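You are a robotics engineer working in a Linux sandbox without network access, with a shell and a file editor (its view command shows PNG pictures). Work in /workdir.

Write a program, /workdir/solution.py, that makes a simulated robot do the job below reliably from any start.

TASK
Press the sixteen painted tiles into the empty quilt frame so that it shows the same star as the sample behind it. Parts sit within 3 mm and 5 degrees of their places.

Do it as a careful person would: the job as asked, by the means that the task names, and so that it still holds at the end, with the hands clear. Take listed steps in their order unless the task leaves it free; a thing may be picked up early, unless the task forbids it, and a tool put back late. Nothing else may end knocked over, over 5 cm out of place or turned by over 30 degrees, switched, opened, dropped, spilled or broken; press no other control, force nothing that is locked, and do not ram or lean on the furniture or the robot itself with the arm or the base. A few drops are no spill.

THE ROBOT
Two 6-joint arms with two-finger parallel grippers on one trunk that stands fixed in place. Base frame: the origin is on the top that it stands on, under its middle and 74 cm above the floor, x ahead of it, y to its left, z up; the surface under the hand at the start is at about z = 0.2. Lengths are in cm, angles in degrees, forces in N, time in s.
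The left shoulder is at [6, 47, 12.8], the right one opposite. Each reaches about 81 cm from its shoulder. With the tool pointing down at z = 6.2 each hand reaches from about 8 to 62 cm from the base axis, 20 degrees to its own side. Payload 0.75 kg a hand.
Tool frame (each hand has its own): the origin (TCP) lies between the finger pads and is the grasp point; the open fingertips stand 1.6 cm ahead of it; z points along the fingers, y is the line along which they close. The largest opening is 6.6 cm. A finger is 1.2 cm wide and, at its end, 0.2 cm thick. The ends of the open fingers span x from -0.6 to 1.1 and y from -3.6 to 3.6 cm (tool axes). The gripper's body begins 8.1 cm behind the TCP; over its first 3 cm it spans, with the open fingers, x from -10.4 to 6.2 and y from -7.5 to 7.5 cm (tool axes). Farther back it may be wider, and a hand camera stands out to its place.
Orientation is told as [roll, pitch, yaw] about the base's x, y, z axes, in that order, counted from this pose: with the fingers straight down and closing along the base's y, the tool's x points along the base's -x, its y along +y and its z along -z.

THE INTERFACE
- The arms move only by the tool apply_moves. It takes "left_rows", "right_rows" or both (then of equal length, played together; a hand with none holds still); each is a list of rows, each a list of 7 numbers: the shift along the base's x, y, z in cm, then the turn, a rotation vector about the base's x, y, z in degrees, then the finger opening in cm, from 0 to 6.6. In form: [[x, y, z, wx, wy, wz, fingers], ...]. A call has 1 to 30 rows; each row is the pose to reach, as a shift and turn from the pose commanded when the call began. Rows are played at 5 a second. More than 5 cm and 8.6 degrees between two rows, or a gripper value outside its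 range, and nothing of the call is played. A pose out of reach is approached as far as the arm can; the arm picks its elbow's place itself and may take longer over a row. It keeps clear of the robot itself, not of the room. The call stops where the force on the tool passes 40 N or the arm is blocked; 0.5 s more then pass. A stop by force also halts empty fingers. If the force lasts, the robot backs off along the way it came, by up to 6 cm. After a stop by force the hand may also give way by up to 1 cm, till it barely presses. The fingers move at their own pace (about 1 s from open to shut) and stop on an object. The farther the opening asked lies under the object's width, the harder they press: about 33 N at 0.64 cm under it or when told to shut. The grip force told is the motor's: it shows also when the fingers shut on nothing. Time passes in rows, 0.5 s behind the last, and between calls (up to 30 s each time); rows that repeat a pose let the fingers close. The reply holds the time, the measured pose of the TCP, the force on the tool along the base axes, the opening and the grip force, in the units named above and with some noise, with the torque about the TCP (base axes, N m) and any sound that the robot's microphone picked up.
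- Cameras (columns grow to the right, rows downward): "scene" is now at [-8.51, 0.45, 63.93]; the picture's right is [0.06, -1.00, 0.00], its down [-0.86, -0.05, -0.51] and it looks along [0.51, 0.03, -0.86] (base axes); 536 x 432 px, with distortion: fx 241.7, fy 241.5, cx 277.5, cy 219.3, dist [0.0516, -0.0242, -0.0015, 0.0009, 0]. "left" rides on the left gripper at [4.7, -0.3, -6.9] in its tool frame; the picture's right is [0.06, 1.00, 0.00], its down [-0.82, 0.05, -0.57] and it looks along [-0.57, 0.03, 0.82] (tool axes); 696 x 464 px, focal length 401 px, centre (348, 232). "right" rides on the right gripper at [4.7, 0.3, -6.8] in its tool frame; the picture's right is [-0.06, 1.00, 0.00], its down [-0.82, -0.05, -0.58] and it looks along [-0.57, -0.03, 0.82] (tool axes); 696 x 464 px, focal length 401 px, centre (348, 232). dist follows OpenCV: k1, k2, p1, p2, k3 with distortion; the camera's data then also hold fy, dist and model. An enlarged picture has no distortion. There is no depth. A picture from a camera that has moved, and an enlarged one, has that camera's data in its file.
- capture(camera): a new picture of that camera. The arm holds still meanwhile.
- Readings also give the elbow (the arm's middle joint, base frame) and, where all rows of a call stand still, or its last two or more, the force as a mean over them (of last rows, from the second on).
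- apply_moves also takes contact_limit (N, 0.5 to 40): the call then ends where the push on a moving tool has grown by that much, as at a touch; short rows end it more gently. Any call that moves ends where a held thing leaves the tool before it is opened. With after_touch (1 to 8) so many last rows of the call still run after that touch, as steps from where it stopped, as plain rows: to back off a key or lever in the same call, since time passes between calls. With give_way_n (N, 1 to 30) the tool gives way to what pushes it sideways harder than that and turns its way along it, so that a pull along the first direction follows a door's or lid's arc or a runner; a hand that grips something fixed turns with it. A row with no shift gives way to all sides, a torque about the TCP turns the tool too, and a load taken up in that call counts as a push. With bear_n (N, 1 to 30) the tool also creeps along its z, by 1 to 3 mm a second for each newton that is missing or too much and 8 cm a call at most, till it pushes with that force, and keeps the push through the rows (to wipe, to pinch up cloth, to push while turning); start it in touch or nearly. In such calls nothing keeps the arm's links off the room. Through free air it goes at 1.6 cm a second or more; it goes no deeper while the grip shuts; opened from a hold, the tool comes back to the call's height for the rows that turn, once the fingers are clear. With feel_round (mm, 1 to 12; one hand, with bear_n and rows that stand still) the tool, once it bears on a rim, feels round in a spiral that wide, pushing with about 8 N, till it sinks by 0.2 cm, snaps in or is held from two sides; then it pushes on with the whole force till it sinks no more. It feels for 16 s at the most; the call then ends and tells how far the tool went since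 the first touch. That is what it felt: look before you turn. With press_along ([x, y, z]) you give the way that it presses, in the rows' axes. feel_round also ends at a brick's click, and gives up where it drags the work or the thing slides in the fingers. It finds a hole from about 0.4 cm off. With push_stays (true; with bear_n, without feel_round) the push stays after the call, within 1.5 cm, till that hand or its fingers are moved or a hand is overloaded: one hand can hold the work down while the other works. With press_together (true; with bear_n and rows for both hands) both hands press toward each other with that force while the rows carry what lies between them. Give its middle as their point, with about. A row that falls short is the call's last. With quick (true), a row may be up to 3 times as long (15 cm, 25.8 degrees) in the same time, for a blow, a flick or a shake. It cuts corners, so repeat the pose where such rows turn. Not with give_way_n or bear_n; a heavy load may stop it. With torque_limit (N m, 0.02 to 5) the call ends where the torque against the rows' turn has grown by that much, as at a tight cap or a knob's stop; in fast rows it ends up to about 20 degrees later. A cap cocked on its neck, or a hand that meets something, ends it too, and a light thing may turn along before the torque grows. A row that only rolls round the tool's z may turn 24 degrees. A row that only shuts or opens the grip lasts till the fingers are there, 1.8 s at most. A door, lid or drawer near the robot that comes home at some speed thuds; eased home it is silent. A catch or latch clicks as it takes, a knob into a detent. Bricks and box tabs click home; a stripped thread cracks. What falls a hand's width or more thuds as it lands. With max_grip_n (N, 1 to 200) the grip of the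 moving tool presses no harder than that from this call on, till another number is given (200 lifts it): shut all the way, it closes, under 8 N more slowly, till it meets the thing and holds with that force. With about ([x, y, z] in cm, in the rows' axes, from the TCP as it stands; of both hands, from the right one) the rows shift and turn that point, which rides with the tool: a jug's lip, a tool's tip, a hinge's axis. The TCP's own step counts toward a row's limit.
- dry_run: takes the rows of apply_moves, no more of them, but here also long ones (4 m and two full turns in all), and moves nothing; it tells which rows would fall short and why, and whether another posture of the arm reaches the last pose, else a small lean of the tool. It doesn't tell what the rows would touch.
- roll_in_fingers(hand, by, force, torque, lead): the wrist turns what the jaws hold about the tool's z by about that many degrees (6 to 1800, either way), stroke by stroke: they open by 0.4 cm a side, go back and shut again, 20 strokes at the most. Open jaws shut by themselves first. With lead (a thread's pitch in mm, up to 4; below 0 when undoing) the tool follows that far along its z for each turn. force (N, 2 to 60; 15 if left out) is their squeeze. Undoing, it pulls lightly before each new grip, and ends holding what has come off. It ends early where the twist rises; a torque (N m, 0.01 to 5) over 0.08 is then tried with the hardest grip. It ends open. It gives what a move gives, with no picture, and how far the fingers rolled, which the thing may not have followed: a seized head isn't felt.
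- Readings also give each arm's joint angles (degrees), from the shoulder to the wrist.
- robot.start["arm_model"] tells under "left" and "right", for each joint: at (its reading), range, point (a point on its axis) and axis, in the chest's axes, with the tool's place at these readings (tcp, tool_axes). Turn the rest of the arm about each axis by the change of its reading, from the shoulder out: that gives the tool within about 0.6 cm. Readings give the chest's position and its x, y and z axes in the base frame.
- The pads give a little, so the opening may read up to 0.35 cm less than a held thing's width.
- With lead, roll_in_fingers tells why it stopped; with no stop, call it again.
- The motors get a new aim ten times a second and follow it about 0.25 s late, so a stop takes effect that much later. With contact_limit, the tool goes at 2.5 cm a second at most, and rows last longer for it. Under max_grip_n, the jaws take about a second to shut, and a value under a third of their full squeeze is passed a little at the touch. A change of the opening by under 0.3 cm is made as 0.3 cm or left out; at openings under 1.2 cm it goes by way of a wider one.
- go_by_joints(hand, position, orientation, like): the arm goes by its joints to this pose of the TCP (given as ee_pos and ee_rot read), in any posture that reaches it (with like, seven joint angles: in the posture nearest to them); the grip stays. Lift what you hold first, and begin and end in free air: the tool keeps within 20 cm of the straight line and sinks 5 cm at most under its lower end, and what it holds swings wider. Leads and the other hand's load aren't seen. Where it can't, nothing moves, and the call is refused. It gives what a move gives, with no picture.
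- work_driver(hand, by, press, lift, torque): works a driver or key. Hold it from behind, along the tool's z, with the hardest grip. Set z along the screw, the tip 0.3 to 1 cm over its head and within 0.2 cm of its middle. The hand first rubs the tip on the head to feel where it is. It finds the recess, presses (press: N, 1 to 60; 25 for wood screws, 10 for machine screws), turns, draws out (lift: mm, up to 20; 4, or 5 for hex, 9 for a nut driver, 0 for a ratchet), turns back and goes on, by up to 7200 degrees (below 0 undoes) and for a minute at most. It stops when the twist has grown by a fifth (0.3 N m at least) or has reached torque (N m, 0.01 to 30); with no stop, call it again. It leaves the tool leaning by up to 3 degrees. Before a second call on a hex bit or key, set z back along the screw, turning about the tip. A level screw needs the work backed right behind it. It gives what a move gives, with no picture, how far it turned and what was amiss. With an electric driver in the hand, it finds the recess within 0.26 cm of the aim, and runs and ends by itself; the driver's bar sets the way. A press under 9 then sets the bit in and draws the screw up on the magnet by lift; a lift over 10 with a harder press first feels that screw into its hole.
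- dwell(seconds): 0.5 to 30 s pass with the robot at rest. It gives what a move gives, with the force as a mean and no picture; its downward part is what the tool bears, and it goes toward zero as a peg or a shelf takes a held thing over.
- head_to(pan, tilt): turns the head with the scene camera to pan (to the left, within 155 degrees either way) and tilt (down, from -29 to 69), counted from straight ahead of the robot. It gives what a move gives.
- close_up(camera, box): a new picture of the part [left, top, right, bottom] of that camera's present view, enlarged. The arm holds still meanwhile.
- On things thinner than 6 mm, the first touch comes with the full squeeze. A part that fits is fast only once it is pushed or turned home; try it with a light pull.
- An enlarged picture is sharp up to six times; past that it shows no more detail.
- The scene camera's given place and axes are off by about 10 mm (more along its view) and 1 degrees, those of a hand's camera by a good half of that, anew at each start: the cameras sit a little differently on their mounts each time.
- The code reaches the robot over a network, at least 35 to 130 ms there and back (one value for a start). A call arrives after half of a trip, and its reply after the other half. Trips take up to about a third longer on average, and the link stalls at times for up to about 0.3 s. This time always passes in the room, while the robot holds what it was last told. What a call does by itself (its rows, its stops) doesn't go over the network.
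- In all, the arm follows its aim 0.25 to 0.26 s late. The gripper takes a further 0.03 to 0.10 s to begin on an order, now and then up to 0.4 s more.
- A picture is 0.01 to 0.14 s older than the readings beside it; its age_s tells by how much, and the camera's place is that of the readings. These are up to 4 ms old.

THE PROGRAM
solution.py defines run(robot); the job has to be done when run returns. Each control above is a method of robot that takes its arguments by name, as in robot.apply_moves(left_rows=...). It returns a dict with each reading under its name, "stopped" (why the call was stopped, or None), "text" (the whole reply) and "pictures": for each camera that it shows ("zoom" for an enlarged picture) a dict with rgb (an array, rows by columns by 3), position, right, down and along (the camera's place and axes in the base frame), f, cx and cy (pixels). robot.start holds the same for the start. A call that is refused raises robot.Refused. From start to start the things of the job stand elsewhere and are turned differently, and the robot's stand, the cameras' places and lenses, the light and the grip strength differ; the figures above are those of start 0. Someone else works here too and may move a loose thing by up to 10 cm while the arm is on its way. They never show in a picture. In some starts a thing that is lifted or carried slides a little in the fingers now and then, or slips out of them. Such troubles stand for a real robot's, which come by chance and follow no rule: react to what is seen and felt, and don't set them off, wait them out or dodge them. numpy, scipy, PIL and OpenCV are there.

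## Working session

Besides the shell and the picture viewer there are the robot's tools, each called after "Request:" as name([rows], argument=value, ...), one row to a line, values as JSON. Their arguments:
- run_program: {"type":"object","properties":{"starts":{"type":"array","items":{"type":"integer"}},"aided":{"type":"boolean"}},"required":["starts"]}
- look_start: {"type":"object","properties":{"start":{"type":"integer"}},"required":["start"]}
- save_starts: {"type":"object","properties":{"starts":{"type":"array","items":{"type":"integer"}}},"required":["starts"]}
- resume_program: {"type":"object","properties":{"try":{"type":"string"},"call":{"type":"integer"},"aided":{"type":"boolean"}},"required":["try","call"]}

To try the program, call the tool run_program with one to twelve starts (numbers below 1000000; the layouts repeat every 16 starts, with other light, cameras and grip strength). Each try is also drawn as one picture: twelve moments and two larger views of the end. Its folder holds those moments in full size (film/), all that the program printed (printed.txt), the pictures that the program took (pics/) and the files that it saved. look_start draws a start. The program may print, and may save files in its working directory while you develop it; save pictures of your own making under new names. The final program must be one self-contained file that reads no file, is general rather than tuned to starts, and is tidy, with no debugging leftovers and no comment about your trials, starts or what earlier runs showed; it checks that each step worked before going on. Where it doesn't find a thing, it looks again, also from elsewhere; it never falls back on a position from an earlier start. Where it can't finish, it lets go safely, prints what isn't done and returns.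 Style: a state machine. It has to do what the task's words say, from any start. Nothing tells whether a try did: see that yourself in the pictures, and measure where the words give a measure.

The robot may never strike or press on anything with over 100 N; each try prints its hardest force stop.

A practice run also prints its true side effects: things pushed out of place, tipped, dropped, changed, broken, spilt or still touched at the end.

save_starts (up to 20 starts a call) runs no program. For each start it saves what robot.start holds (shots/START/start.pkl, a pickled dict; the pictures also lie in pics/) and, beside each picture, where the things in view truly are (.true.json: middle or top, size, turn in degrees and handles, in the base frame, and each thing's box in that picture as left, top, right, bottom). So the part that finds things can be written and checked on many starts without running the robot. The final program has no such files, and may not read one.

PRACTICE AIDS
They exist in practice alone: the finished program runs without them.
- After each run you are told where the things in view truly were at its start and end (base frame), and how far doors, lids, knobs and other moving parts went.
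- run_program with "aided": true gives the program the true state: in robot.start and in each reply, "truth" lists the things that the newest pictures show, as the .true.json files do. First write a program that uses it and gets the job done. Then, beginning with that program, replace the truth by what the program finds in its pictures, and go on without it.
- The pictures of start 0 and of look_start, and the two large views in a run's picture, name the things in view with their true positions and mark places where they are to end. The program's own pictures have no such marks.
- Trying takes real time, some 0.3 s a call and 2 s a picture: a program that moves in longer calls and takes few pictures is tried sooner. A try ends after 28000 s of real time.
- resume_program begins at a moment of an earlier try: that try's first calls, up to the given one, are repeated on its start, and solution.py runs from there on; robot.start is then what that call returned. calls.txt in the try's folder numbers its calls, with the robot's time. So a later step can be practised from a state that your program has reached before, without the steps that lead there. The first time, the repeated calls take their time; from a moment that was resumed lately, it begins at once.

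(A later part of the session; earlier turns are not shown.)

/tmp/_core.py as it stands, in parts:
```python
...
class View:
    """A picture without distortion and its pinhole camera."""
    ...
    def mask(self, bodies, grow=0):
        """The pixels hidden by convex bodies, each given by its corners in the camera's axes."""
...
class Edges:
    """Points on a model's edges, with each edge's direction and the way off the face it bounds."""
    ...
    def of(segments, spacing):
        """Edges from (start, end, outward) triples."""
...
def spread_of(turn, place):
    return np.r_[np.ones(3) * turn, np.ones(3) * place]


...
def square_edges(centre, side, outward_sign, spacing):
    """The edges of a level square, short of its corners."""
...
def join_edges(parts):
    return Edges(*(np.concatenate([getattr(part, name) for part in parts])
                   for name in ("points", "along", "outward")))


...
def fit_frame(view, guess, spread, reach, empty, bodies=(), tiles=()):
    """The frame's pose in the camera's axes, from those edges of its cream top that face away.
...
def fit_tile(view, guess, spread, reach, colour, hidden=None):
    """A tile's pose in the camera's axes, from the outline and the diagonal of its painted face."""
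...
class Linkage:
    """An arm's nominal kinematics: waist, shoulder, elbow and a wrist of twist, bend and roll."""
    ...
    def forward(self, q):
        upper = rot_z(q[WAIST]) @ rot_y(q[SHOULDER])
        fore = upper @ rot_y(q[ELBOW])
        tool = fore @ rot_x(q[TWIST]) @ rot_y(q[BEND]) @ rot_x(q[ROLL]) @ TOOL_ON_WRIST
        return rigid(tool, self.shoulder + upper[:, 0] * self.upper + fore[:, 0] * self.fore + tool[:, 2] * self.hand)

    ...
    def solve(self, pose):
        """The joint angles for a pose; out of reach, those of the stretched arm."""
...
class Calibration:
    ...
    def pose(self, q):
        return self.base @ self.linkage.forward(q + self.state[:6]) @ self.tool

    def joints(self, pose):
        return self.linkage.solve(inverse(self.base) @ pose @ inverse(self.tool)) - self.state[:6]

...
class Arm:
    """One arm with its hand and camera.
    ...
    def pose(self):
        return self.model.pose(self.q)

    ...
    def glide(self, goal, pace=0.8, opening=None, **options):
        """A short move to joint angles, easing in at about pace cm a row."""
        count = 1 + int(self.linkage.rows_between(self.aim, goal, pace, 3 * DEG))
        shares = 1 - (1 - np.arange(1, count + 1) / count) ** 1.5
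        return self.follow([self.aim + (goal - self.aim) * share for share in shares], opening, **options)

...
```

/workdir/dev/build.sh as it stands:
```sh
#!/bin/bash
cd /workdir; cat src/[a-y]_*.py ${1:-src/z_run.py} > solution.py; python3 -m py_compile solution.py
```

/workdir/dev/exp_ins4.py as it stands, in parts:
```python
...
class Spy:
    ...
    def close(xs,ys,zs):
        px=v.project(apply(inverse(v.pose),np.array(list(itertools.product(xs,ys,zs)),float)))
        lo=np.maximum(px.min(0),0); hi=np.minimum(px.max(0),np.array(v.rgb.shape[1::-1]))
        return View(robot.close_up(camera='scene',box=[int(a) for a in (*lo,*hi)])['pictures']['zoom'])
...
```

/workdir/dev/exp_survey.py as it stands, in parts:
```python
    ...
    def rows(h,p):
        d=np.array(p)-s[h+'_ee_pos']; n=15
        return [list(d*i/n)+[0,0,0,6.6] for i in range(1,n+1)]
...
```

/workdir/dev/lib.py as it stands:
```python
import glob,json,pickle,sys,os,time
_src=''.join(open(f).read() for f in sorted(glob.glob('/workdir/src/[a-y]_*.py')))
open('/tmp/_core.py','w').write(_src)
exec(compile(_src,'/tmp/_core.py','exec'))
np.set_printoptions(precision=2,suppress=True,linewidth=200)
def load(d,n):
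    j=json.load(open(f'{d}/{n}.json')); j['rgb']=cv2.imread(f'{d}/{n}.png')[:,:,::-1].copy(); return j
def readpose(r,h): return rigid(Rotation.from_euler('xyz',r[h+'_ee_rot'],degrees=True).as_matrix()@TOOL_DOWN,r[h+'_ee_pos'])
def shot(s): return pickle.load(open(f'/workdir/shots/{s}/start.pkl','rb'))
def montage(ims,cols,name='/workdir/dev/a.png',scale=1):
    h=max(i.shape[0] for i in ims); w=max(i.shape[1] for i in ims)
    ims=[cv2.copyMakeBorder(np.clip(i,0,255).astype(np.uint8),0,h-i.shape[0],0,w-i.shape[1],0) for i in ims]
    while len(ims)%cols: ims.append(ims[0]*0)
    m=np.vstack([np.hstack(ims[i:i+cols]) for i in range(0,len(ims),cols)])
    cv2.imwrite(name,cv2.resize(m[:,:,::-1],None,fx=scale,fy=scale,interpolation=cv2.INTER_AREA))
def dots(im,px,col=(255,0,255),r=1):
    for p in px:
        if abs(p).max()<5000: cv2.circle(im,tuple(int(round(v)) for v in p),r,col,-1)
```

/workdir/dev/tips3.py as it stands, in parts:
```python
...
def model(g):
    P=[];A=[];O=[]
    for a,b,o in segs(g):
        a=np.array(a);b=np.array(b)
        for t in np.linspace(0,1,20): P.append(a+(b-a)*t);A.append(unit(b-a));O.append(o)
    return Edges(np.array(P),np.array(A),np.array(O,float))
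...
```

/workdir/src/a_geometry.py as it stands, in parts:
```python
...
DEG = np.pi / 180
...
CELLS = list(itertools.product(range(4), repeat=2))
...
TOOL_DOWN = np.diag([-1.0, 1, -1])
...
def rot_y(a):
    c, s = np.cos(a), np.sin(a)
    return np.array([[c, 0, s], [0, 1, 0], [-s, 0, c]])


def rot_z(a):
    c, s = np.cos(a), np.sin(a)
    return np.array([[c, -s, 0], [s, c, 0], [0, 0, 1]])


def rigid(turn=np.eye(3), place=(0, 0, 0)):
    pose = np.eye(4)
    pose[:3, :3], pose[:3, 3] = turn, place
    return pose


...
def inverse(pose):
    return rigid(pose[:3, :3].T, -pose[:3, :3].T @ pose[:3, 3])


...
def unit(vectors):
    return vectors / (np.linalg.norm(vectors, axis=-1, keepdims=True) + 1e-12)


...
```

Request:
run_program(starts=[0])

```text
start 0: the program ran to its end; ended at 343 s after 188 calls; force stops 0; side effects: none; picture: runs/011_start0/film.png
truly, at the start (base frame, cm): green and cream tile middle [15.5, 12.4, 1.0], turned -68.0 degrees; green and cream tile middle [25.3, -36.3, 1.0], turned -96.0 degrees; green and cream tile middle [41.4, 32.9, 1.0], turned 66.0 degrees; green and cream tile middle [32.0, 31.7, 1.0], turned -90.0 degrees; red and cream tile middle [22.6, -25.7, 1.0], turned -41.0 degrees; red and cream tile middle [41.3, -18.5, 1.0], turned -17.0 degrees; red and cream tile middle [20.1, 27.7, 1.0], turned -114.0 degrees; red and cream tile middle [28.8, 19.3, 1.0], turned -170.0 degrees; red and cream tile middle [35.7, 43.4, 1.0], turned -62.0 degrees; red and cream tile middle [46.3, 23.5, 1.0], turned 143.0 degrees; red and cream tile middle [42.4, -33.7, 1.0], turned 178.0 degrees; red and cream tile middle [32.7, -18.9, 1.0], turned 164.0 degrees; blue and yellow tile middle [33.9, -28.9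, 1.0], turned 84.0 degrees; blue and yellow tile middle [28.2, 39.7, 1.0], turned -81.0 degrees; blue and yellow tile middle [49.7, -23.0, 1.0], turned -56.0 degrees; blue and yellow tile middle [20.5, -15.8, 1.0], turned 50.0 degrees
truly, at the end (base frame, cm): green and cream tile middle [15.5, 12.4, 1.0], turned -68.0 degrees; green and cream tile middle [25.3, -36.3, 1.0], turned -96.0 degrees; green and cream tile middle [41.4, 32.9, 1.0], turned 66.0 degrees; green and cream tile middle [32.0, 31.7, 1.0], turned -90.0 degrees; red and cream tile middle [22.6, -25.7, 1.0], turned -41.0 degrees; red and cream tile middle [39.2, -0.2, 1.9], turned 0.0 degrees; red and cream tile middle [20.1, 27.7, 1.0], turned -114.0 degrees; red and cream tile middle [28.8, 19.3, 1.0], turned -170.0 degrees; red and cream tile middle [35.7, 43.4, 1.0], turned -62.0 degrees; red and cream tile middle [46.3, 23.5, 1.0], turned 143.0 degrees; red and cream tile middle [42.4, -33.7, 1.0], turned 178.0 degrees; red and cream tile middle [32.7, -18.9, 1.0], turned 164.0 degrees; blue and yellow tile middle [33.9, -28.9, 1.0], turned 84.0 degrees; blue and yellow tile middle [28.2, 39.7, 1.0], turned -81.0 degrees; blue and yellow tile middle [49.7, -23.0, 1.0], turned -56.0 degrees; blue and yellow tile middle [32.8, -0.2, 1.9], turned 90.0 degrees
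level [-0.18  0.77  0.96] [ 0.03 -0.13 -0.27] [-11.9 -15.6  14.9] []
    eased [-0.15 -0.17  0.63] [ 0.03 -0.12 -0.33]
    up [-0.11 -0.13  0.74  0.05  0.01  1.24]
   held 0.85 [-8.11  1.51 -1.93  0.    0.07  0.42] seen [8.17 0.31 0.39 0.02 0.25 1.28] 167
 d [-1.  1.] dip [-6.62 -6.12 -0.11] [ 0.17 -0.3   0.04]
    slid [-7.02 -6.5  -0.19] [ 0.06 -0.03 -0.03] gap [0.09 0.06] low -0.57
    slid [-7.12 -6.77 -0.41] [ 0.03 -0.07 -0.02] gap [0.08 0.08] low -0.57
    slid [-7.34 -6.55 -0.55] [ 0.03 -0.04  0.01] gap [0.09 0.06] low -0.54
    slid [-7.14 -6.92 -0.72] [-0.   -0.03  0.05] gap [0.06 0.03] low -0.51
    level [ 0.41 -0.89 -1.35] [ 0.02 -0.02 -0.47] [12.  11.4  3.2] []
    eased [ 0.1  -0.05 -0.45] [ 0.01  0.05 -0.41]
    up [ 0.02  0.06 -0.19  0.05  0.1   1.46]
   held 0.95 [-8.63  0.65 -1.13 -0.    0.02  0.37] seen [0.48 0.92 0.48 0.02 0.18 1.43] 167
 d [-1. -1.] dip [ 6.83 -6.31 -0.12] [0.11 0.43 0.16]
    slid [ 7.35 -6.99 -0.17] [-0.01 -0.    0.22] gap [0.02 0.04] low -0.35
    level [ 1.04 -0.69 -0.36] [ 0.01  0.05 -0.49] [ -9.3 -11.3   2.3] []
    eased [ 0.24 -0.12 -0.09] [ 0.04  0.06 -0.49]
    up [ 0.06 -0.1   0.17  0.01  0.13  1.54]
   held 0.93 [-8.68  0.61 -1.06 -0.    0.02  0.37] seen [ 0.1  -0.08  0.15 -0.01  0.15  1.56] 167
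 d [ 1. -1.] dip [ 6.73  6.9  -0.3 ] [-0.47  0.23  0.05]
    slid [7.09 6.78 0.48] [-0.31  0.07  0.04] gap [0.32 0.12] low -0.51
    slid [7.09 6.88 0.73] [-0.01  0.07  0.21] gap [0.01 0.14] low -0.35
    slid [ 7.33  6.63 -0.  ] [ 0.55 -0.5   0.53] gap [-0.52 -0.46] low -0.03
    level [ 1.32 -0.63  0.54] [ 0.67 -0.41  0.01] [-6.8 -8.5  9.8] []
    eased [ 0.71 -0.58 -0.4 ] [ 0.64 -0.34  0.04]
    up [ 0.12 -0.16  0.51 -0.11  0.13  1.63]
   held 0.9 [-6.88  0.75 -0.64 -0.    0.01  0.4 ] seen [-1.71 -0.36  0.95 -0.12  0.07  1.64] 168
 d [-1.  1.] dip [-6.25 -6.47 -0.15] [ 0.27 -0.31  0.21]
    slid [-6.76 -6.43 -0.26] [0.01 0.06 0.22] gap [ 0.05 -0.04] low -0.31
    level [ 0.35 -0.23 -0.73] [-0.    0.08 -0.46] [ 8.9 12.   3.1] []
    eased [ 0.55  0.16 -0.65] [ 0.    0.09 -0.22]
 press [ 1.05 -0.16 -0.36  0.02  0.05 -0.46] [-1.7 -0.5 19.8]
   held 0.98 [-6.8   0.98 -0.85 -0.01  0.02  0.41] seen [ 0.98 -0.36 -0.55  0.03  0.07 -0.46] 138
 rest [ 0.77 -0.08 -0.73  0.05  0.15  0.12] [-4.6 -4.7 -4.2]
  opened [ 0.88 -0.18 -0.64  0.1   0.23  0.35] [-5.5  -6.46 -3.24]
  frame 0.99 226 [-0.05  0.05  0.06 -0.01  0.02 -0.  ] sd [0.06 0.08 0.07 0.01 0.01 0.01]
  placed 0.9811320754716981 [-0.48  0.64 -0.16  0.02 -0.07 -0.06]
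```

```bash
cd /workdir && cat $(ls -d runs/* | tail -1)/printed.txt | cut -c1-130 | grep -v "   up\|held" | head -90
```

```text
band [0.39 0.93 0.54 0.21 0.09 0.3 ]
0.8768115942028986
  frame 1.0 426 [-3.55 -1.95  1.48  0.2  -0.85 -0.47] sd [0.08 0.05 0.04 0.01 0.01 0.01]
  frame 1.0 435 [ 0.58  0.1   0.   -0.04  0.22  0.16] sd [0.04 0.05 0.04 0.01 0.01 0.01]
  frame 1.0 269 [-0.07 -0.15 -0.01  0.11  0.07  0.05] sd [0.11 0.09 0.06 0.01 0.01 0.02]
tile 0.9105691056910569 [ 21.11 -15.82   2.01]
  closed [-0.34  0.18  0.09 -0.04 -0.05  0.1 ] 4.47
q [ 59.88 -34.59  42.2   -2.66  85.35  58.49]
 d [-1. -1.] dip [ 6.42 -6.51  0.13] [0.26 0.39 0.02]
    slid [ 6.89 -7.02 -0.2 ] [0.04 0.   0.07] gap [0.07 0.04] low -0.48
    slid [ 7.27 -7.12 -0.4 ] [ 0.   -0.03  0.17] gap [0.02 0.03] low -0.4
    level [ 1.08 -0.65 -0.62] [ 0.06  0.02 -0.69] [ -7.1 -13.    2.8] []
    eased [ 0.4   0.02 -0.03] [ 0.06  0.05 -0.72]
 d [-1.  1.] dip [-6.94 -6.51 -0.13] [ 0.2  -0.57  0.03]
    slid [-6.96 -6.37 -0.27] [ 0.07 -0.04 -0.05] gap [0.11 0.07] low -0.58
    slid [-6.98 -6.44 -0.48] [ 0.06 -0.05 -0.06] gap [0.11 0.07] low -0.6
    slid [-7.09 -6.52 -0.69] [ 0.06 -0.07 -0.06] gap [0.12 0.08] low -0.61
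    slid [-7.4  -6.5  -0.79] [ 0.05 -0.07 -0.05] gap [0.12 0.07] low -0.6
    level [-0.77 -0.61 -1.07] [ 0.01 -0.01 -0.58] [ 9.3 10.6  4.4] []
    eased [-0.05 -0.28 -0.19] [-0.02 -0.01 -0.61]
 d [ 1. -1.] dip [ 6.22  6.91 -0.15] [-0.41  0.05 -0.02]
    slid [7.01 6.59 0.17] [-0.03  0.01  0.09] gap [0.05 0.05] low -0.45
    level [ 0.63 -0.09  0.52] [ 0.05 -0.02 -0.7 ] [ -8.3 -13.9   3. ] []
    eased [ 0.24 -0.17  0.48] [ 0.06  0.01 -0.2 ]
 d [1. 1.] dip [-6.69  6.82  0.11] [-0.42 -0.32  0.05]
    slid [-7.18  7.15 -0.11] [ 0.08  0.05 -0.02] gap [-0.05 -0.01] low -0.59
    level [-0.27  0.16  0.18] [ 0.07  0.04 -0.7 ] [ 8.6 13.   3.5] []
    eased [ 0.02 -0.13 -0.07] [-0.   -0.04 -0.71]
 d [-1. -1.] dip [ 6.51 -6.18  0.13] [0.09 0.16 0.02]
    slid [ 7.16 -7.08 -0.36] [ 0.04 -0.02  0.25] gap [0.06 0.03] low -0.32
    level [ 0.91 -0.19 -0.5 ] [ 0.02 -0.01 -0.62] [ -7.4 -11.7   3.1] []
    eased [ 0.32  0.22 -0.44] [ 0.01 -0.01 -0.65]
 d [-1. -1.] dip [ 6.61 -6.2  -0.3 ] [0.13 0.26 0.18]
    slid [ 7.13 -6.81 -0.02] [ 0.02 -0.02  0.24] gap [0.06 0.01] low -0.32
    level [ 1.24 -0.24 -0.19] [ 0.01 -0.01 -0.59] [ -8.  -12.5   2.5] []
    eased [ 0.34  0.27 -0.09] [ 0.03 -0.01 -0.63]
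 d [-1.  1.] dip [-6.58 -6.47  0.07] [ 0.12 -0.31 -0.  ]
    slid [-6.82 -6.21 -0.36] [ 0.05 -0.03  0.  ] gap [0.09 0.04] low -0.52
    slid [-6.73 -6.29 -0.48] [ 0.03 -0.05 -0.01] gap [0.08 0.06] low -0.53
    slid [-7.15 -6.26 -0.75] [ 0.05 -0.06  0.02] gap [0.11 0.06] low -0.52
    slid [-6.48 -6.72 -1.15] [ 0.08 -0.07 -0.07] gap [0.16 0.06] low -0.6
    level [ 0.5  -1.09 -1.27] [ 0.05 -0.04 -0.19] [11.8 13.3  4.8] []
    eased [-0.07 -0.04 -0.38] [ 0.02 -0.03 -0.66]
 d [-1. -1.] dip [ 6.63 -6.56  0.01] [ 0.32  0.14 -0.01]
    slid [ 7.39 -7.45 -0.32] [ 0.04 -0.02  0.17] gap [0.06 0.03] low -0.42
    slid [ 7.39 -7.45 -0.32] [ 0.03 -0.03  0.19] gap [0.05 0.02] low -0.4
    level [ 1.42 -0.97 -0.14] [-0.02 -0.02 -0.49] [ -6.3 -10.6   4.1] []
    eased [ 0.13 -0.07  0.05] [ 0.02  0.03 -0.6 ]
 press [ 1.23 -0.39 -0.01  0.11  0.05 -0.89] [ 1.6  4.9 20. ]
 rest [ 0.1  -0.15  0.14  0.03 -0.03 -0.72] [ 8.9 13.9 -1.8]
  opened [ 0.2  -0.06  0.14  0.01 -0.04 -0.67] [10.05 15.91 -1.56]
  frame 0.94 250 [ 0.08 -0.01  0.03 -0.    0.03  0.  ] sd [0.08 0.05 0.04 0.01 0.01 0.01]
  placed 0.9024390243902439 [-1.2   1.24  0.18  0.03  0.02 -0.04]
tile 1.0 [ 42.04 -18.65   1.85]
  closed [ 0.29 -0.   -0.01  0.18 -0.05  0.23] 4.47
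q [ 51.14 -39.5   52.23   9.2   65.6  -43.73]
 d [-1. -1.] dip [ 6.6  -6.52  0.16] [0.14 0.22 0.1 ]
    slid [ 7.31 -7.15 -0.  ] [-0.02 -0.    0.13] gap [0.01 0.03] low -0.45
    level [ 1.05 -0.78  0.03] [-0.02 -0.01 -0.49] [-8.6 -9.4  3.7] []
    eased [ 0.36 -0.32  0.34] [ 0.03 -0.02 -0.54]
 d [ 1. -1.] dip [6.92 6.49 0.34] [-0.39  0.38  0.22]
    slid [6.63 6.55 0.16] [-0.04 -0.17  0.2 ] gap [ 0.06 -0.13] low -0.33
    slid [6.4  6.84 0.77] [-0.07 -0.13  0.13] gap [ 0.07 -0.07] low -0.4
    slid [6.09 7.13 1.09] [-0.08 -0.13  0.13] gap [ 0.07 -0.06] low -0.4
    slid [5.89 7.32 1.27] [-0.07 -0.13  0.13] gap [ 0.06 -0.05] low -0.4
    level [-0.18  0.77  0.96] [ 0.03 -0.13 -0.27] [-11.9 -15.6  14.9] []
    eased [-0.15 -0.17  0.63] [ 0.03 -0.12 -0.33]
 d [-1.  1.] dip [-6.62 -6.12 -0.11] [ 0.17 -0.3   0.04]
    slid [-7.02 -6.5  -0.19] [ 0.06 -0.03 -0.03] gap [0.09 0.06] low -0.57
    slid [-7.12 -6.77 -0.41] [ 0.03 -0.07 -0.02] gap [0.08 0.08] low -0.57
    slid [-7.34 -6.55 -0.55] [ 0.03 -0.04  0.01] gap [0.09 0.06] low -0.54
    slid [-7.14 -6.92 -0.72] [-0.   -0.03  0.05] gap [0.06 0.03] low -0.51
    level [ 0.41 -0.89 -1.35] [ 0.02 -0.02 -0.47] [12.  11.4  3.2] []
    eased [ 0.1  -0.05 -0.45] [ 0.01  0.05 -0.41]
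 d [-1. -1.] dip [ 6.83 -6.31 -0.12] [0.11 0.43 0.16]
    slid [ 7.35 -6.99 -0.17] [-0.01 -0.    0.22] gap [0.02 0.04] low -0.35
    level [ 1.04 -0.69 -0.36] [ 0.01  0.05 -0.49] [ -9.3 -11.3   2.3] []
    eased [ 0.24 -0.12 -0.09] [ 0.04  0.06 -0.49]
 d [ 1. -1.] dip [ 6.73  6.9  -0.3 ] [-0.47  0.23  0.05]
    slid [7.09 6.78 0.48] [-0.31  0.07  0.04] gap [0.32 0.12] low -0.51
    slid [7.09 6.88 0.73] [-0.01  0.07  0.21] gap [0.01 0.14] low -0.35
    slid [ 7.33  6.63 -0.  ] [ 0.55 -0.5   0.53] gap [-0.52 -0.46] low -0.03
    level [ 1.32 -0.63  0.54] [ 0.67 -0.41  0.01] [-6.8 -8.5  9.8] []
    eased [ 0.71 -0.58 -0.4 ] [ 0.64 -0.34  0.04]
 d [-1.  1.] dip [-6.25 -6.47 -0.15] [ 0.27 -0.31  0.21]
    slid [-6.76 -6.43 -0.26] [0.01 0.06 0.22] gap [ 0.05 -0.04] low -0.31
    level [ 0.35 -0.23 -0.73] [-0.    0.08 -0.46] [ 8.9 12.   3.1] []
    eased [ 0.55  0.16 -0.65] [ 0.    0.09 -0.22]
 press [ 1.05 -0.16 -0.36  0.02  0.05 -0.46] [-1.7 -0.5 19.8]
 rest [ 0.77 -0.08 -0.73  0.05  0.15  0.12] [-4.6 -4.7 -4.2]
```

```bash
cd /workdir && cat > dev/fr5.py <<'E'
exec(open('/workdir/dev/lib.py').read())
LOG=pickle.load(open('runs/011_start0/log.pkl','rb')); st=shot(0)
L=Linkage(st['arm_model']['right'],np.array(st['chest position']))
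C=readpose(st,'right'); rows=[]
for k,r in LOG:
    if 'right_rows' not in k: continue
    w=k['right_rows'][-1]; C=rigid(Rotation.from_rotvec(w[3:6],degrees=True).as_matrix()@C[:3,:3],C[:3,3]+w[:3])
    M=readpose(r,'right'); rows.append((len(k['right_rows']),M[:3,3],C[:3,3]-M[:3,3],(L.solve(C)-L.solve(M))/DEG,np.array(r['right_contact_force'])))
for r in rows[-32:-8]: print(*r)
E
python3 dev/fr5.py; cat > dev/cal3.py <<'E'
exec(open('/workdir/dev/lib.py').read())
views,F,placed,tic=pickle.load(open('runs/011_start0/views.pkl','rb'))
for P in (4.45,4.5,4.55):
  TILE_EDGES=join_edges([square_edges(np.zeros(3), P, 1, 0.16),Edges.of([((-1.9, 1.9, 0), (1.9, -1.9, 0), (-1, -1, 0))], 0.2)])
  print(P); E={0:[],1:[]}
  for rgb,f,c,cam,q,fing in views:
    v=View(dict(rgb=rgb,right=cam[:3,0],down=cam[:3,1],along=cam[:3,2],position=cam[:3,3],f=f,cx=c[0]+.5,cy=c[1]+.5))
    ff=fit_frame(v,inverse(cam)@F,spread_of(1*DEG,.3),.6,CELLS,fing,placed)
    for i,col in enumerate(('blue','red')):
        t=fit_tile(v,ff.pose@placed[i],spread_of(1*DEG,.5),.5,col,v.mask(fing,3))
        if t.support>.6:
            X=inverse(ff.pose)@t.pose; e=X[:3,3]-placed[i][:3,3]; ray=unit(X[:3,3]-inverse(ff.pose)[:3,3]); dist=np.linalg.norm(t.pose[:3,3])
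            E[i].append((e,ray,dist))
            if P==4.5: print('  ',i,round(t.support,2),e,ray,round(dist,1))
  for i in E:
    A=np.vstack([np.c_[np.eye(3),r*d] for e,r,d in E[i]]); b=np.concatenate([e for e,r,d in E[i]]); x=np.linalg.lstsq(A,b,rcond=None)[0]
    print(' tile',i,'offset',x[:3].round(3),'depth bias %',(x[3]*100).round(2),'rms',(A@x-b).std().round(3))
E
python3 dev/cal3.py
```

```text
10 [39.47 -0.68  3.03] [ 0.41  0.12 -0.77] [ 0.27  0.49  0.62 -1.57 -2.11  1.34] [ -9.3 -11.3   2.3]
7 [39.54 -0.64  3.04] [ 0.71  0.25 -0.18] [ 0.24 -0.02  0.48 -1.94 -2.45  1.48] [-12.2 -15.6   0.7]
7 [39.55 -0.56  4.04] [0.24 0.83 1.68] [ 0.92 -2.03  0.79 -1.83 -2.56  1.39] [ 0.7 -1.7 -5.7]
3 [39.53 -0.56  5.07] [0.25 0.81 1.65] [ 0.92 -1.96  0.72 -1.86 -2.56  1.52] [-0.4 -0.5 -6.9]
6 [39.46 -0.55  4.52] [0.44 0.08 0.99] [ 0.12 -2.04  1.93 -1.06 -2.71  0.24] [12.8 16.  -0.7]
7 [39.19 -0.75  3.39] [ 0.47 -0.05 -0.66] [ 0.14 -0.08  1.3  -1.46 -2.56  0.14] [2.6 3.8 5.4]
8 [39.34 -0.92  3.38] [ 1.   -0.26  0.98] [-0.34 -1.62  1.03 -1.68 -1.95  0.59] [12.2 18.3 -1.4]
6 [39.65 -0.91  3.55] [ 1.3  -0.38 -0.24] [-0.63 -0.27  0.84 -1.65 -2.56  0.36] [-13.9 -10.5   0.4]
4 [40.19 -1.48  3.87] [ 0.65 -0.21  0.49] [-0.04 -1.65  2.02 -1.6  -2.79  0.17] [10.2 13.  -0.1]
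10 [40.14 -1.16  3.51] [ 0.15  0.28 -1.37] [ 0.75  0.96  0.86 -2.08 -2.62  1.49] [-6.8 -8.5  9.8]
10 [40.12 -1.06  3.56] [-0.58  0.93 -0.81] [ 1.61  0.62  0.43 -1.74 -2.12  1.32] [ -5.1 -10.9   3.9]
7 [39.43 -0.61  4.21] [0.28 0.69 1.4 ] [ 0.73 -1.73  0.74 -1.59 -2.37  1.17] [-0.8 -2.8 -5.9]
3 [39.42 -0.57  5.15] [0.28 0.64 1.46] [ 0.73 -1.88  0.89 -1.69 -2.44  1.22] [ 0.5 -1.6 -5.2]
5 [39.52 -0.84  4.26] [-0.1   0.37 -0.29] [ 0.87 -0.26  1.23 -1.79 -2.08  1.61] [4.3 5.3 2. ]
5 [39.62 -0.76  3.82] [ 0.35 -0.03 -0.64] [ 0.21  0.13  1.16 -1.6  -2.01  1.64] [1.5 3.  2.9]
8 [39.37 -0.37  3.84] [-0.22  0.84 -0.08] [ 1.21 -0.34  1.06 -1.8  -2.73  1.71] [ -9.4 -16.9  -1.6]
10 [39.47 -0.66  3.01] [0.28 0.34 0.36] [ 0.4  -1.02  1.36 -1.21 -2.66  0.63] [ 8.9 12.   3.1]
7 [39.49 -0.66  3.24] [0.77 0.43 1.34] [ 0.21 -1.46  0.35 -1.65 -2.19  0.63] [-2.1 -3.6 -5.1]
10 [39.48 -0.71  3.  ] [ 0.29 -0.13 -2.44] [ 0.28  1.63  1.68 -1.7  -3.54  0.92] [-1.7 -0.5 19.8]
7 [39.53 -0.6   3.57] [0.73 0.37 1.  ] [ 0.19 -1.16  0.41 -1.59 -2.21  1.1 ] [-4.6 -4.7 -4.2]
1 [39.58 -0.52  3.8 ] [0.68 0.29 0.77] [ 0.18 -1.16  0.85 -1.58 -2.51  1.14] [-5.  -5.8 -3. ]
9 [39.87 -0.34  8.46] [0.56 0.15 1.63] [ 0.25 -2.39  1.53 -1.71 -2.62  1.2 ] [-0.4 -0.5 -5.1]
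23 [33.44 -1.79  6.97] [-0.2   0.34  0.51] [ 0.41  0.38 -1.66 -0.11  1.33  0.58] [ 8.8 13.   0.6]
16 [33.16 -1.43  9.31] [0.51 0.25 1.02] [ 0.1  -0.87 -0.39 -1.18 -0.76  0.1 ] [-3.8 -2.7 -4.1]
4.45
 tile 0 offset [-0.01 -0.03  0.03] depth bias % -0.36 rms 0.02
 tile 1 offset [-0.03  0.03  0.04] depth bias % -0.15 rms 0.022
4.5
   0 0.93 [ 0.04 -0.02 -0.04] [ 0.4   0.03 -0.92] 12.6
   1 1.0 [ 0.04  0.05 -0.05] [ 0.7   0.02 -0.71] 16.3
   0 0.99 [ 0.01  0.01 -0.09] [ 0.19  0.31 -0.93] 15.3
   1 1.0 [ 0.04  0.07 -0.06] [ 0.53  0.27 -0.8 ] 17.7
   0 0.98 [ 0.    0.02 -0.05] [ 0.05  0.51 -0.86] 11.5
   0 1.0 [-0.04  0.01 -0.09] [-0.32  0.27 -0.91] 14.8
   1 0.63 [0.01 0.03 0.01] [ 0.12  0.28 -0.95] 14.0
   0 0.96 [-0.04 -0.02 -0.05] [-0.46 -0.01 -0.89] 11.1
   0 0.77 [-0.04 -0.   -0.05] [ 0.03  0.28 -0.96] 19.5
   1 0.95 [ 0.04  0.08 -0.12] [ 0.34  0.26 -0.9 ] 20.8
   0 0.9 [ 0.04 -0.05 -0.07] [ 0.35 -0.17 -0.92] 12.1
   1 1.0 [ 0.07  0.02 -0.08] [ 0.69 -0.13 -0.72] 15.5
   0 0.96 [ 0.01 -0.11 -0.03] [ 0.05 -0.39 -0.92] 10.6
   1 0.71 [ 0.02 -0.04 -0.01] [ 0.55 -0.32 -0.77] 12.6
 tile 0 offset [-0.01 -0.03  0.03] depth bias % 0.74 rms 0.02
 tile 1 offset [-0.02  0.02  0.05] depth bias % 0.79 rms 0.026
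4.55Traceback (most recent call last):
  File "/workdir/dev/cal3.py", line 10, in <module>
    t=fit_tile(v,ff.pose@placed[i],spread_of(1*DEG,.5),.5,col,v.mask(fing,3))
  File "/tmp/_core.py", line 413, in fit_tile
    np.where(ON_COLOUR[shown, None], *paints), hidden)
             ~~~~~~~~~^^^^^^^^^^^^^
IndexError: boolean index did not match indexed array along axis 0; size of axis is 123 but size of corresponding boolean axis is 127
```

```bash
cd /workdir && sed -i 's/^PITCH, POCKET, DEPTH = .*/PITCH, POCKET, DEPTH = 6.4, 4.7, 0.66/; s/^FRAME_TOP = .*/FRAME_TOP = 1.55/' src/a_geometry.py && sed -i 's/^PAINT = .*/PAINT = 4.465/' src/d_tiles.py && python3 - <<'E'
exec(open('/workdir/dev/lib.py').read())
for s in (0,5):
  st=shot(s)
  for h in('left','right'):
    m=st['arm_model'][h]; L=Linkage(m,np.array(st['chest position'])); print(h,np.array(m['at']),L.solve(readpose(st,h))/DEG,m['range'],L.shoulder,L.upper,L.fore,L.hand)
E
cat > dev/exp_dry.py <<'E'

def run(robot):
    a=Arm(robot,'right'); b=Arm(robot,'left')
    b.glide(b.model.joints(rigid(TOOL_DOWN,(25,47,25))),pace=3)
    a.glide(a.model.joints(rigid(TOOL_DOWN,(27,-22,10))),pace=3)
    f=open('dry.txt','w')
    for P in [(9.4,-32.5,2.5),(14,-36,2.5),(18,-47,2.5),(12,0,2.5),(10,-8,2.5),(14,6,2.5)]:
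        for yaw in (0,60,120,180,240,-60):
            for lean in (0,):
                T=rigid(rot_z(yaw*DEG)@rot_y(lean*DEG)@TOOL_DOWN,P); q=a.linkage.solve(T); o=a.linkage.forward(a.q)
                rows=[]
                for k in (.33,.66,1):
                    p=a.linkage.forward(a.q+(q-a.q)*k); rows.append([*map(float,p[:3,3]-o[:3,3]),*map(float,Rotation.from_matrix(p[:3,:3]@o[:3,:3].T).as_rotvec(degrees=True)),5.8])
                r=robot.dry_run(right_rows=rows)
                print(P,yaw,lean,(q/DEG).round(),r['text'][:230].replace('\n',' | '),list(r) if yaw==0 and P[0]==9.4 else '',file=f)
    f.close()
E
dev/build.sh dev/exp_dry.py
```

```text
left [24.14  3.29  0.   84.8  -0.02 93.08 23.83] [-24.19 -75.47  73.54   0.05  93.05 -23.88] [[-175.0, 175.0], [-104.0, 70.0], [0.0, 0.0], [2.0, 178.0], [-175.0, 175.0], [-105.0, 126.0], [-175.0, 175.0]] [ 6.01 47.   12.79] 30.58777043198801 29.997953263514493 19.974055672296497
right [ 55.66  35.64   0.    40.7    0.08 105.12  55.09] [ 55.67 -43.15  29.53   0.06 105.13  55.17] [[-175.0, 175.0], [-104.0, 70.0], [0.0, 0.0], [2.0, 178.0], [-175.0, 175.0], [-105.0, 126.0], [-175.0, 175.0]] [  6.01 -47.    12.79] 30.5911653913348 29.996081410744303 19.97625840842073
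left [ 49.87   6.2    0.    73.62   0.02 101.41  49.56] [-49.86 -72.58  62.4   -0.03 101.38 -49.56] [[-175.0, 175.0], [-104.0, 70.0], [0.0, 0.0], [2.0, 178.0], [-175.0, 175.0], [-105.0, 126.0], [-175.0, 175.0]] [ 6.   46.98 12.81] 30.5823870879956 30.00145496471796 19.974388601406552
right [52.34 18.53  0.   63.98  0.08 98.84 51.91] [ 52.34 -60.25  52.8    0.09  98.79  51.95] [[-175.0, 175.0], [-104.0, 70.0], [0.0, 0.0], [2.0, 178.0], [-175.0, 175.0], [-105.0, 126.0], [-175.0, 175.0]] [  6.   -47.02  12.81] 30.59161486420748 30.00541451138444 19.965653007101974
```

Request:
run_program(starts=[0])

```text
start 0: the program ran to its end; ended at 8 s after 38 calls; force stops 0; side effects: none; picture: runs/012_start0/film.png
truly, at the start (base frame, cm): green and cream tile middle [15.5, 12.4, 1.0], turned -68.0 degrees; green and cream tile middle [25.3, -36.3, 1.0], turned -96.0 degrees; green and cream tile middle [41.4, 32.9, 1.0], turned 66.0 degrees; green and cream tile middle [32.0, 31.7, 1.0], turned -90.0 degrees; red and cream tile middle [22.6, -25.7, 1.0], turned -41.0 degrees; red and cream tile middle [41.3, -18.5, 1.0], turned -17.0 degrees; red and cream tile middle [20.1, 27.7, 1.0], turned -114.0 degrees; red and cream tile middle [28.8, 19.3, 1.0], turned -170.0 degrees; red and cream tile middle [35.7, 43.4, 1.0], turned -62.0 degrees; red and cream tile middle [46.3, 23.5, 1.0], turned 143.0 degrees; red and cream tile middle [42.4, -33.7, 1.0], turned 178.0 degrees; red and cream tile middle [32.7, -18.9, 1.0], turned 164.0 degrees; blue and yellow tile middle [33.9, -28.9, 1.0], turned 84.0 degrees; blue and yellow tile middle [28.2, 39.7, 1.0], turned -81.0 degrees; blue and yellow tile middle [49.7, -23.0, 1.0], turned -56.0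 degrees; blue and yellow tile middle [20.5, -15.8, 1.0], turned 50.0 degrees
truly, at the end (base frame, cm): green and cream tile middle [15.5, 12.4, 1.0], turned -68.0 degrees; green and cream tile middle [25.3, -36.3, 1.0], turned -96.0 degrees; green and cream tile middle [41.4, 32.9, 1.0], turned 66.0 degrees; green and cream tile middle [32.0, 31.7, 1.0], turned -90.0 degrees; red and cream tile middle [22.6, -25.7, 1.0], turned -41.0 degrees; red and cream tile middle [41.3, -18.5, 1.0], turned -17.0 degrees; red and cream tile middle [20.1, 27.7, 1.0], turned -114.0 degrees; red and cream tile middle [28.8, 19.3, 1.0], turned -170.0 degrees; red and cream tile middle [35.7, 43.4, 1.0], turned -62.0 degrees; red and cream tile middle [46.3, 23.5, 1.0], turned 143.0 degrees; red and cream tile middle [42.4, -33.7, 1.0], turned 178.0 degrees; red and cream tile middle [32.7, -18.9, 1.0], turned 164.0 degrees; blue and yellow tile middle [33.9, -28.9, 1.0], turned 84.0 degrees; blue and yellow tile middle [28.2, 39.7, 1.0], turned -81.0 degrees; blue and yellow tile middle [49.7, -23.0, 1.0], turned -56.0 degrees; blue and yellow tile middle [20.5, -15.8, 1.0], turned 50.0 degrees
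```

```bash
cd /workdir && cut -c1-260 $(ls -d runs/* | tail -1)/dry.txt
```

```text
(9.4, -32.5, 2.5) 0 0 [  77. -104.  146.    0.   48.   77.] right hand would fall short: row 3 (row 3: the arm would meet the robot's body; short by 2.0 cm and 0.0 degrees; no clear posture reaches the last pose from here; it does with the tool turned by [-30.
(9.4, -32.5, 2.5) 60 0 [  77. -104.  146.    0.   48.   17.] every row is in reach 
(9.4, -32.5, 2.5) 120 0 [  77. -104.  146.    0.   48.  -43.] right hand would fall short: row 3 (row 3: the arm would meet the robot's body; short by 1.6 cm and 9.0 degrees; no clear posture reaches the last pose from here; it does with the tool turned by [-2
(9.4, -32.5, 2.5) 180 0 [  77. -104.  146.    0.   48. -103.] right hand would fall short: row 3 (row 3: the arm would meet the robot's body; short by 1.9 cm and 16.0 degrees; no clear posture reaches the last pose from here; it does with the tool turned by [-
(9.4, -32.5, 2.5) 240 0 [  77. -104.  146.    0.   48. -163.] right hand would fall short: row 3 (row 3: the arm would meet the robot's body; short by 2.0 cm and 73.0 degrees; another posture of the arm reaches the last pose) 
(9.4, -32.5, 2.5) -60 0 [  77. -104.  146.    0.   48.  137.] right hand would fall short: row 3 (row 3: the arm would meet the robot's body; short by 2.1 cm and 6.0 degrees; no clear posture reaches the last pose from here; it does with the tool turned by [-1
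(14, -36, 2.5) 0 0 [  54. -108.  148.    0.   49.   54.] right hand would fall short: row 3 (row 3: the arm would meet the robot's body; short by 4.0 cm and 0.0 degrees; no clear posture reaches the last pose from here) 
(14, -36, 2.5) 60 0 [  54. -108.  148.    0.   49.   -6.] every row is in reach 
(14, -36, 2.5) 120 0 [  54. -108.  148.    0.   49.  -66.] right hand would fall short: row 3 (row 3: the arm would meet the robot's body; short by 3.0 cm and 17.0 degrees; no clear posture reaches the last pose from here) 
(14, -36, 2.5) 180 0 [  54. -108.  148.    0.   49. -126.] right hand would fall short: row 3 (row 3: the arm would meet the robot's body; short by 3.7 cm and 31.0 degrees; no clear posture reaches the last pose from here) 
(14, -36, 2.5) 240 0 [  54. -108.  148.    0.   49.  174.] right hand would fall short: row 3 (row 3: the arm would meet the robot's body; short by 0.4 cm and 2.0 degrees; no clear posture reaches the last pose from here; it does with the tool turned by [7.0, 
(14, -36, 2.5) -60 0 [  54. -108.  148.    0.   49.  114.] right hand would fall short: row 3 (row 3: the arm would meet the robot's body; short by 4.3 cm and 12.0 degrees; no clear posture reaches the last pose from here) 
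(18, -47, 2.5) 0 0 [   0. -112.  151.    0.   52.    0.] right hand would fall short: row 3 (row 3: the arm would meet the robot's body; short by 2.5 cm and 0.0 degrees; no clear posture reaches the last pose from here; it does with the tool turned by [0.0, 30
(18, -47, 2.5) 60 0 [   0. -112.  151.    0.   52.  -60.] right hand would fall short: row 3 (row 3: the arm would meet the robot's body; short by 5.3 cm and 12.0 degrees; no clear posture reaches the last pose from here) 
(18, -47, 2.5) 120 0 [   0. -112.  151.    0.   52. -120.] right hand would fall short: row 3 (row 3: the arm would meet the robot's body; short by 6.0 cm and 27.0 degrees; no clear posture reaches the last pose from here) 
(18, -47, 2.5) 180 0 [   0. -112.  151.    0.   52. -180.] right hand would fall short: row 3 (row 3: the arm would meet the robot's body; short by 5.1 cm and 35.0 degrees; no clear posture reaches the last pose from here; it does with the tool turned by [-21.
(18, -47, 2.5) 240 0 [   0. -112.  151.    0.   52.  120.] right hand would fall short: row 3 (row 3: the arm would meet the robot's body; short by 6.3 cm and 28.0 degrees; no clear posture reaches the last pose from here) 
(18, -47, 2.5) -60 0 [   0. -112.  151.    0.   52.   60.] right hand would fall short: row 3 (row 3: the arm would meet the robot's body; short by 5.8 cm and 13.0 degrees; no clear posture reaches the last pose from here) 
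(12, 0, 2.5) 0 0 [ 83. -48.  74.   0.  64.  83.] every row is in reach 
(12, 0, 2.5) 60 0 [ 83. -48.  74.   0.  64.  23.] every row is in reach 
(12, 0, 2.5) 120 0 [ 83. -48.  74.   0.  64. -37.] every row is in reach 
(12, 0, 2.5) 180 0 [ 83. -48.  74.   0.  64. -97.] every row is in reach 
(12, 0, 2.5) 240 0 [  83.  -48.   74.    0.   64. -157.] right hand would fall short: row 3 (row 3: joint 6 at its end (1 is at the shoulder); short by 1.2 cm and 26.0 degrees; another posture of the arm reaches the last pose) 
(12, 0, 2.5) -60 0 [ 83. -48.  74.   0.  64. 143.] every row is in reach 
(10, -8, 2.5) 0 0 [ 84. -61.  96.   0.  55.  84.] every row is in reach 
(10, -8, 2.5) 60 0 [ 84. -61.  96.   0.  55.  24.] every row is in reach 
(10, -8, 2.5) 120 0 [ 84. -61.  96.   0.  55. -36.] every row is in reach 
(10, -8, 2.5) 180 0 [ 84. -61.  96.   0.  55. -96.] every row is in reach 
(10, -8, 2.5) 240 0 [  84.  -61.   96.    0.   55. -156.] right hand would fall short: row 3 (row 3: joint 6 at its end (1 is at the shoulder); short by 1.1 cm and 28.0 degrees; another posture of the arm reaches the last pose) 
(10, -8, 2.5) -60 0 [ 84. -61.  96.   0.  55. 144.] every row is in reach 
(14, 6, 2.5) 0 0 [ 81. -36.  52.   0.  74.  81.] every row is in reach 
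(14, 6, 2.5) 60 0 [ 81. -36.  52.   0.  74.  21.] every row is in reach 
(14, 6, 2.5) 120 0 [ 81. -36.  52.   0.  74. -39.] every row is in reach 
(14, 6, 2.5) 180 0 [ 81. -36.  52.   0.  74. -99.] every row is in reach 
(14, 6, 2.5) 240 0 [  81.  -36.   52.    0.   74. -159.] right hand would fall short: row 3 (row 3: joint 6 at its end (1 is at the shoulder); short by 1.2 cm and 25.0 degrees; another posture of the arm reaches the last pose) 
(14, 6, 2.5) -60 0 [ 81. -36.  52.   0.  74. 141.] every row is in reach 
```

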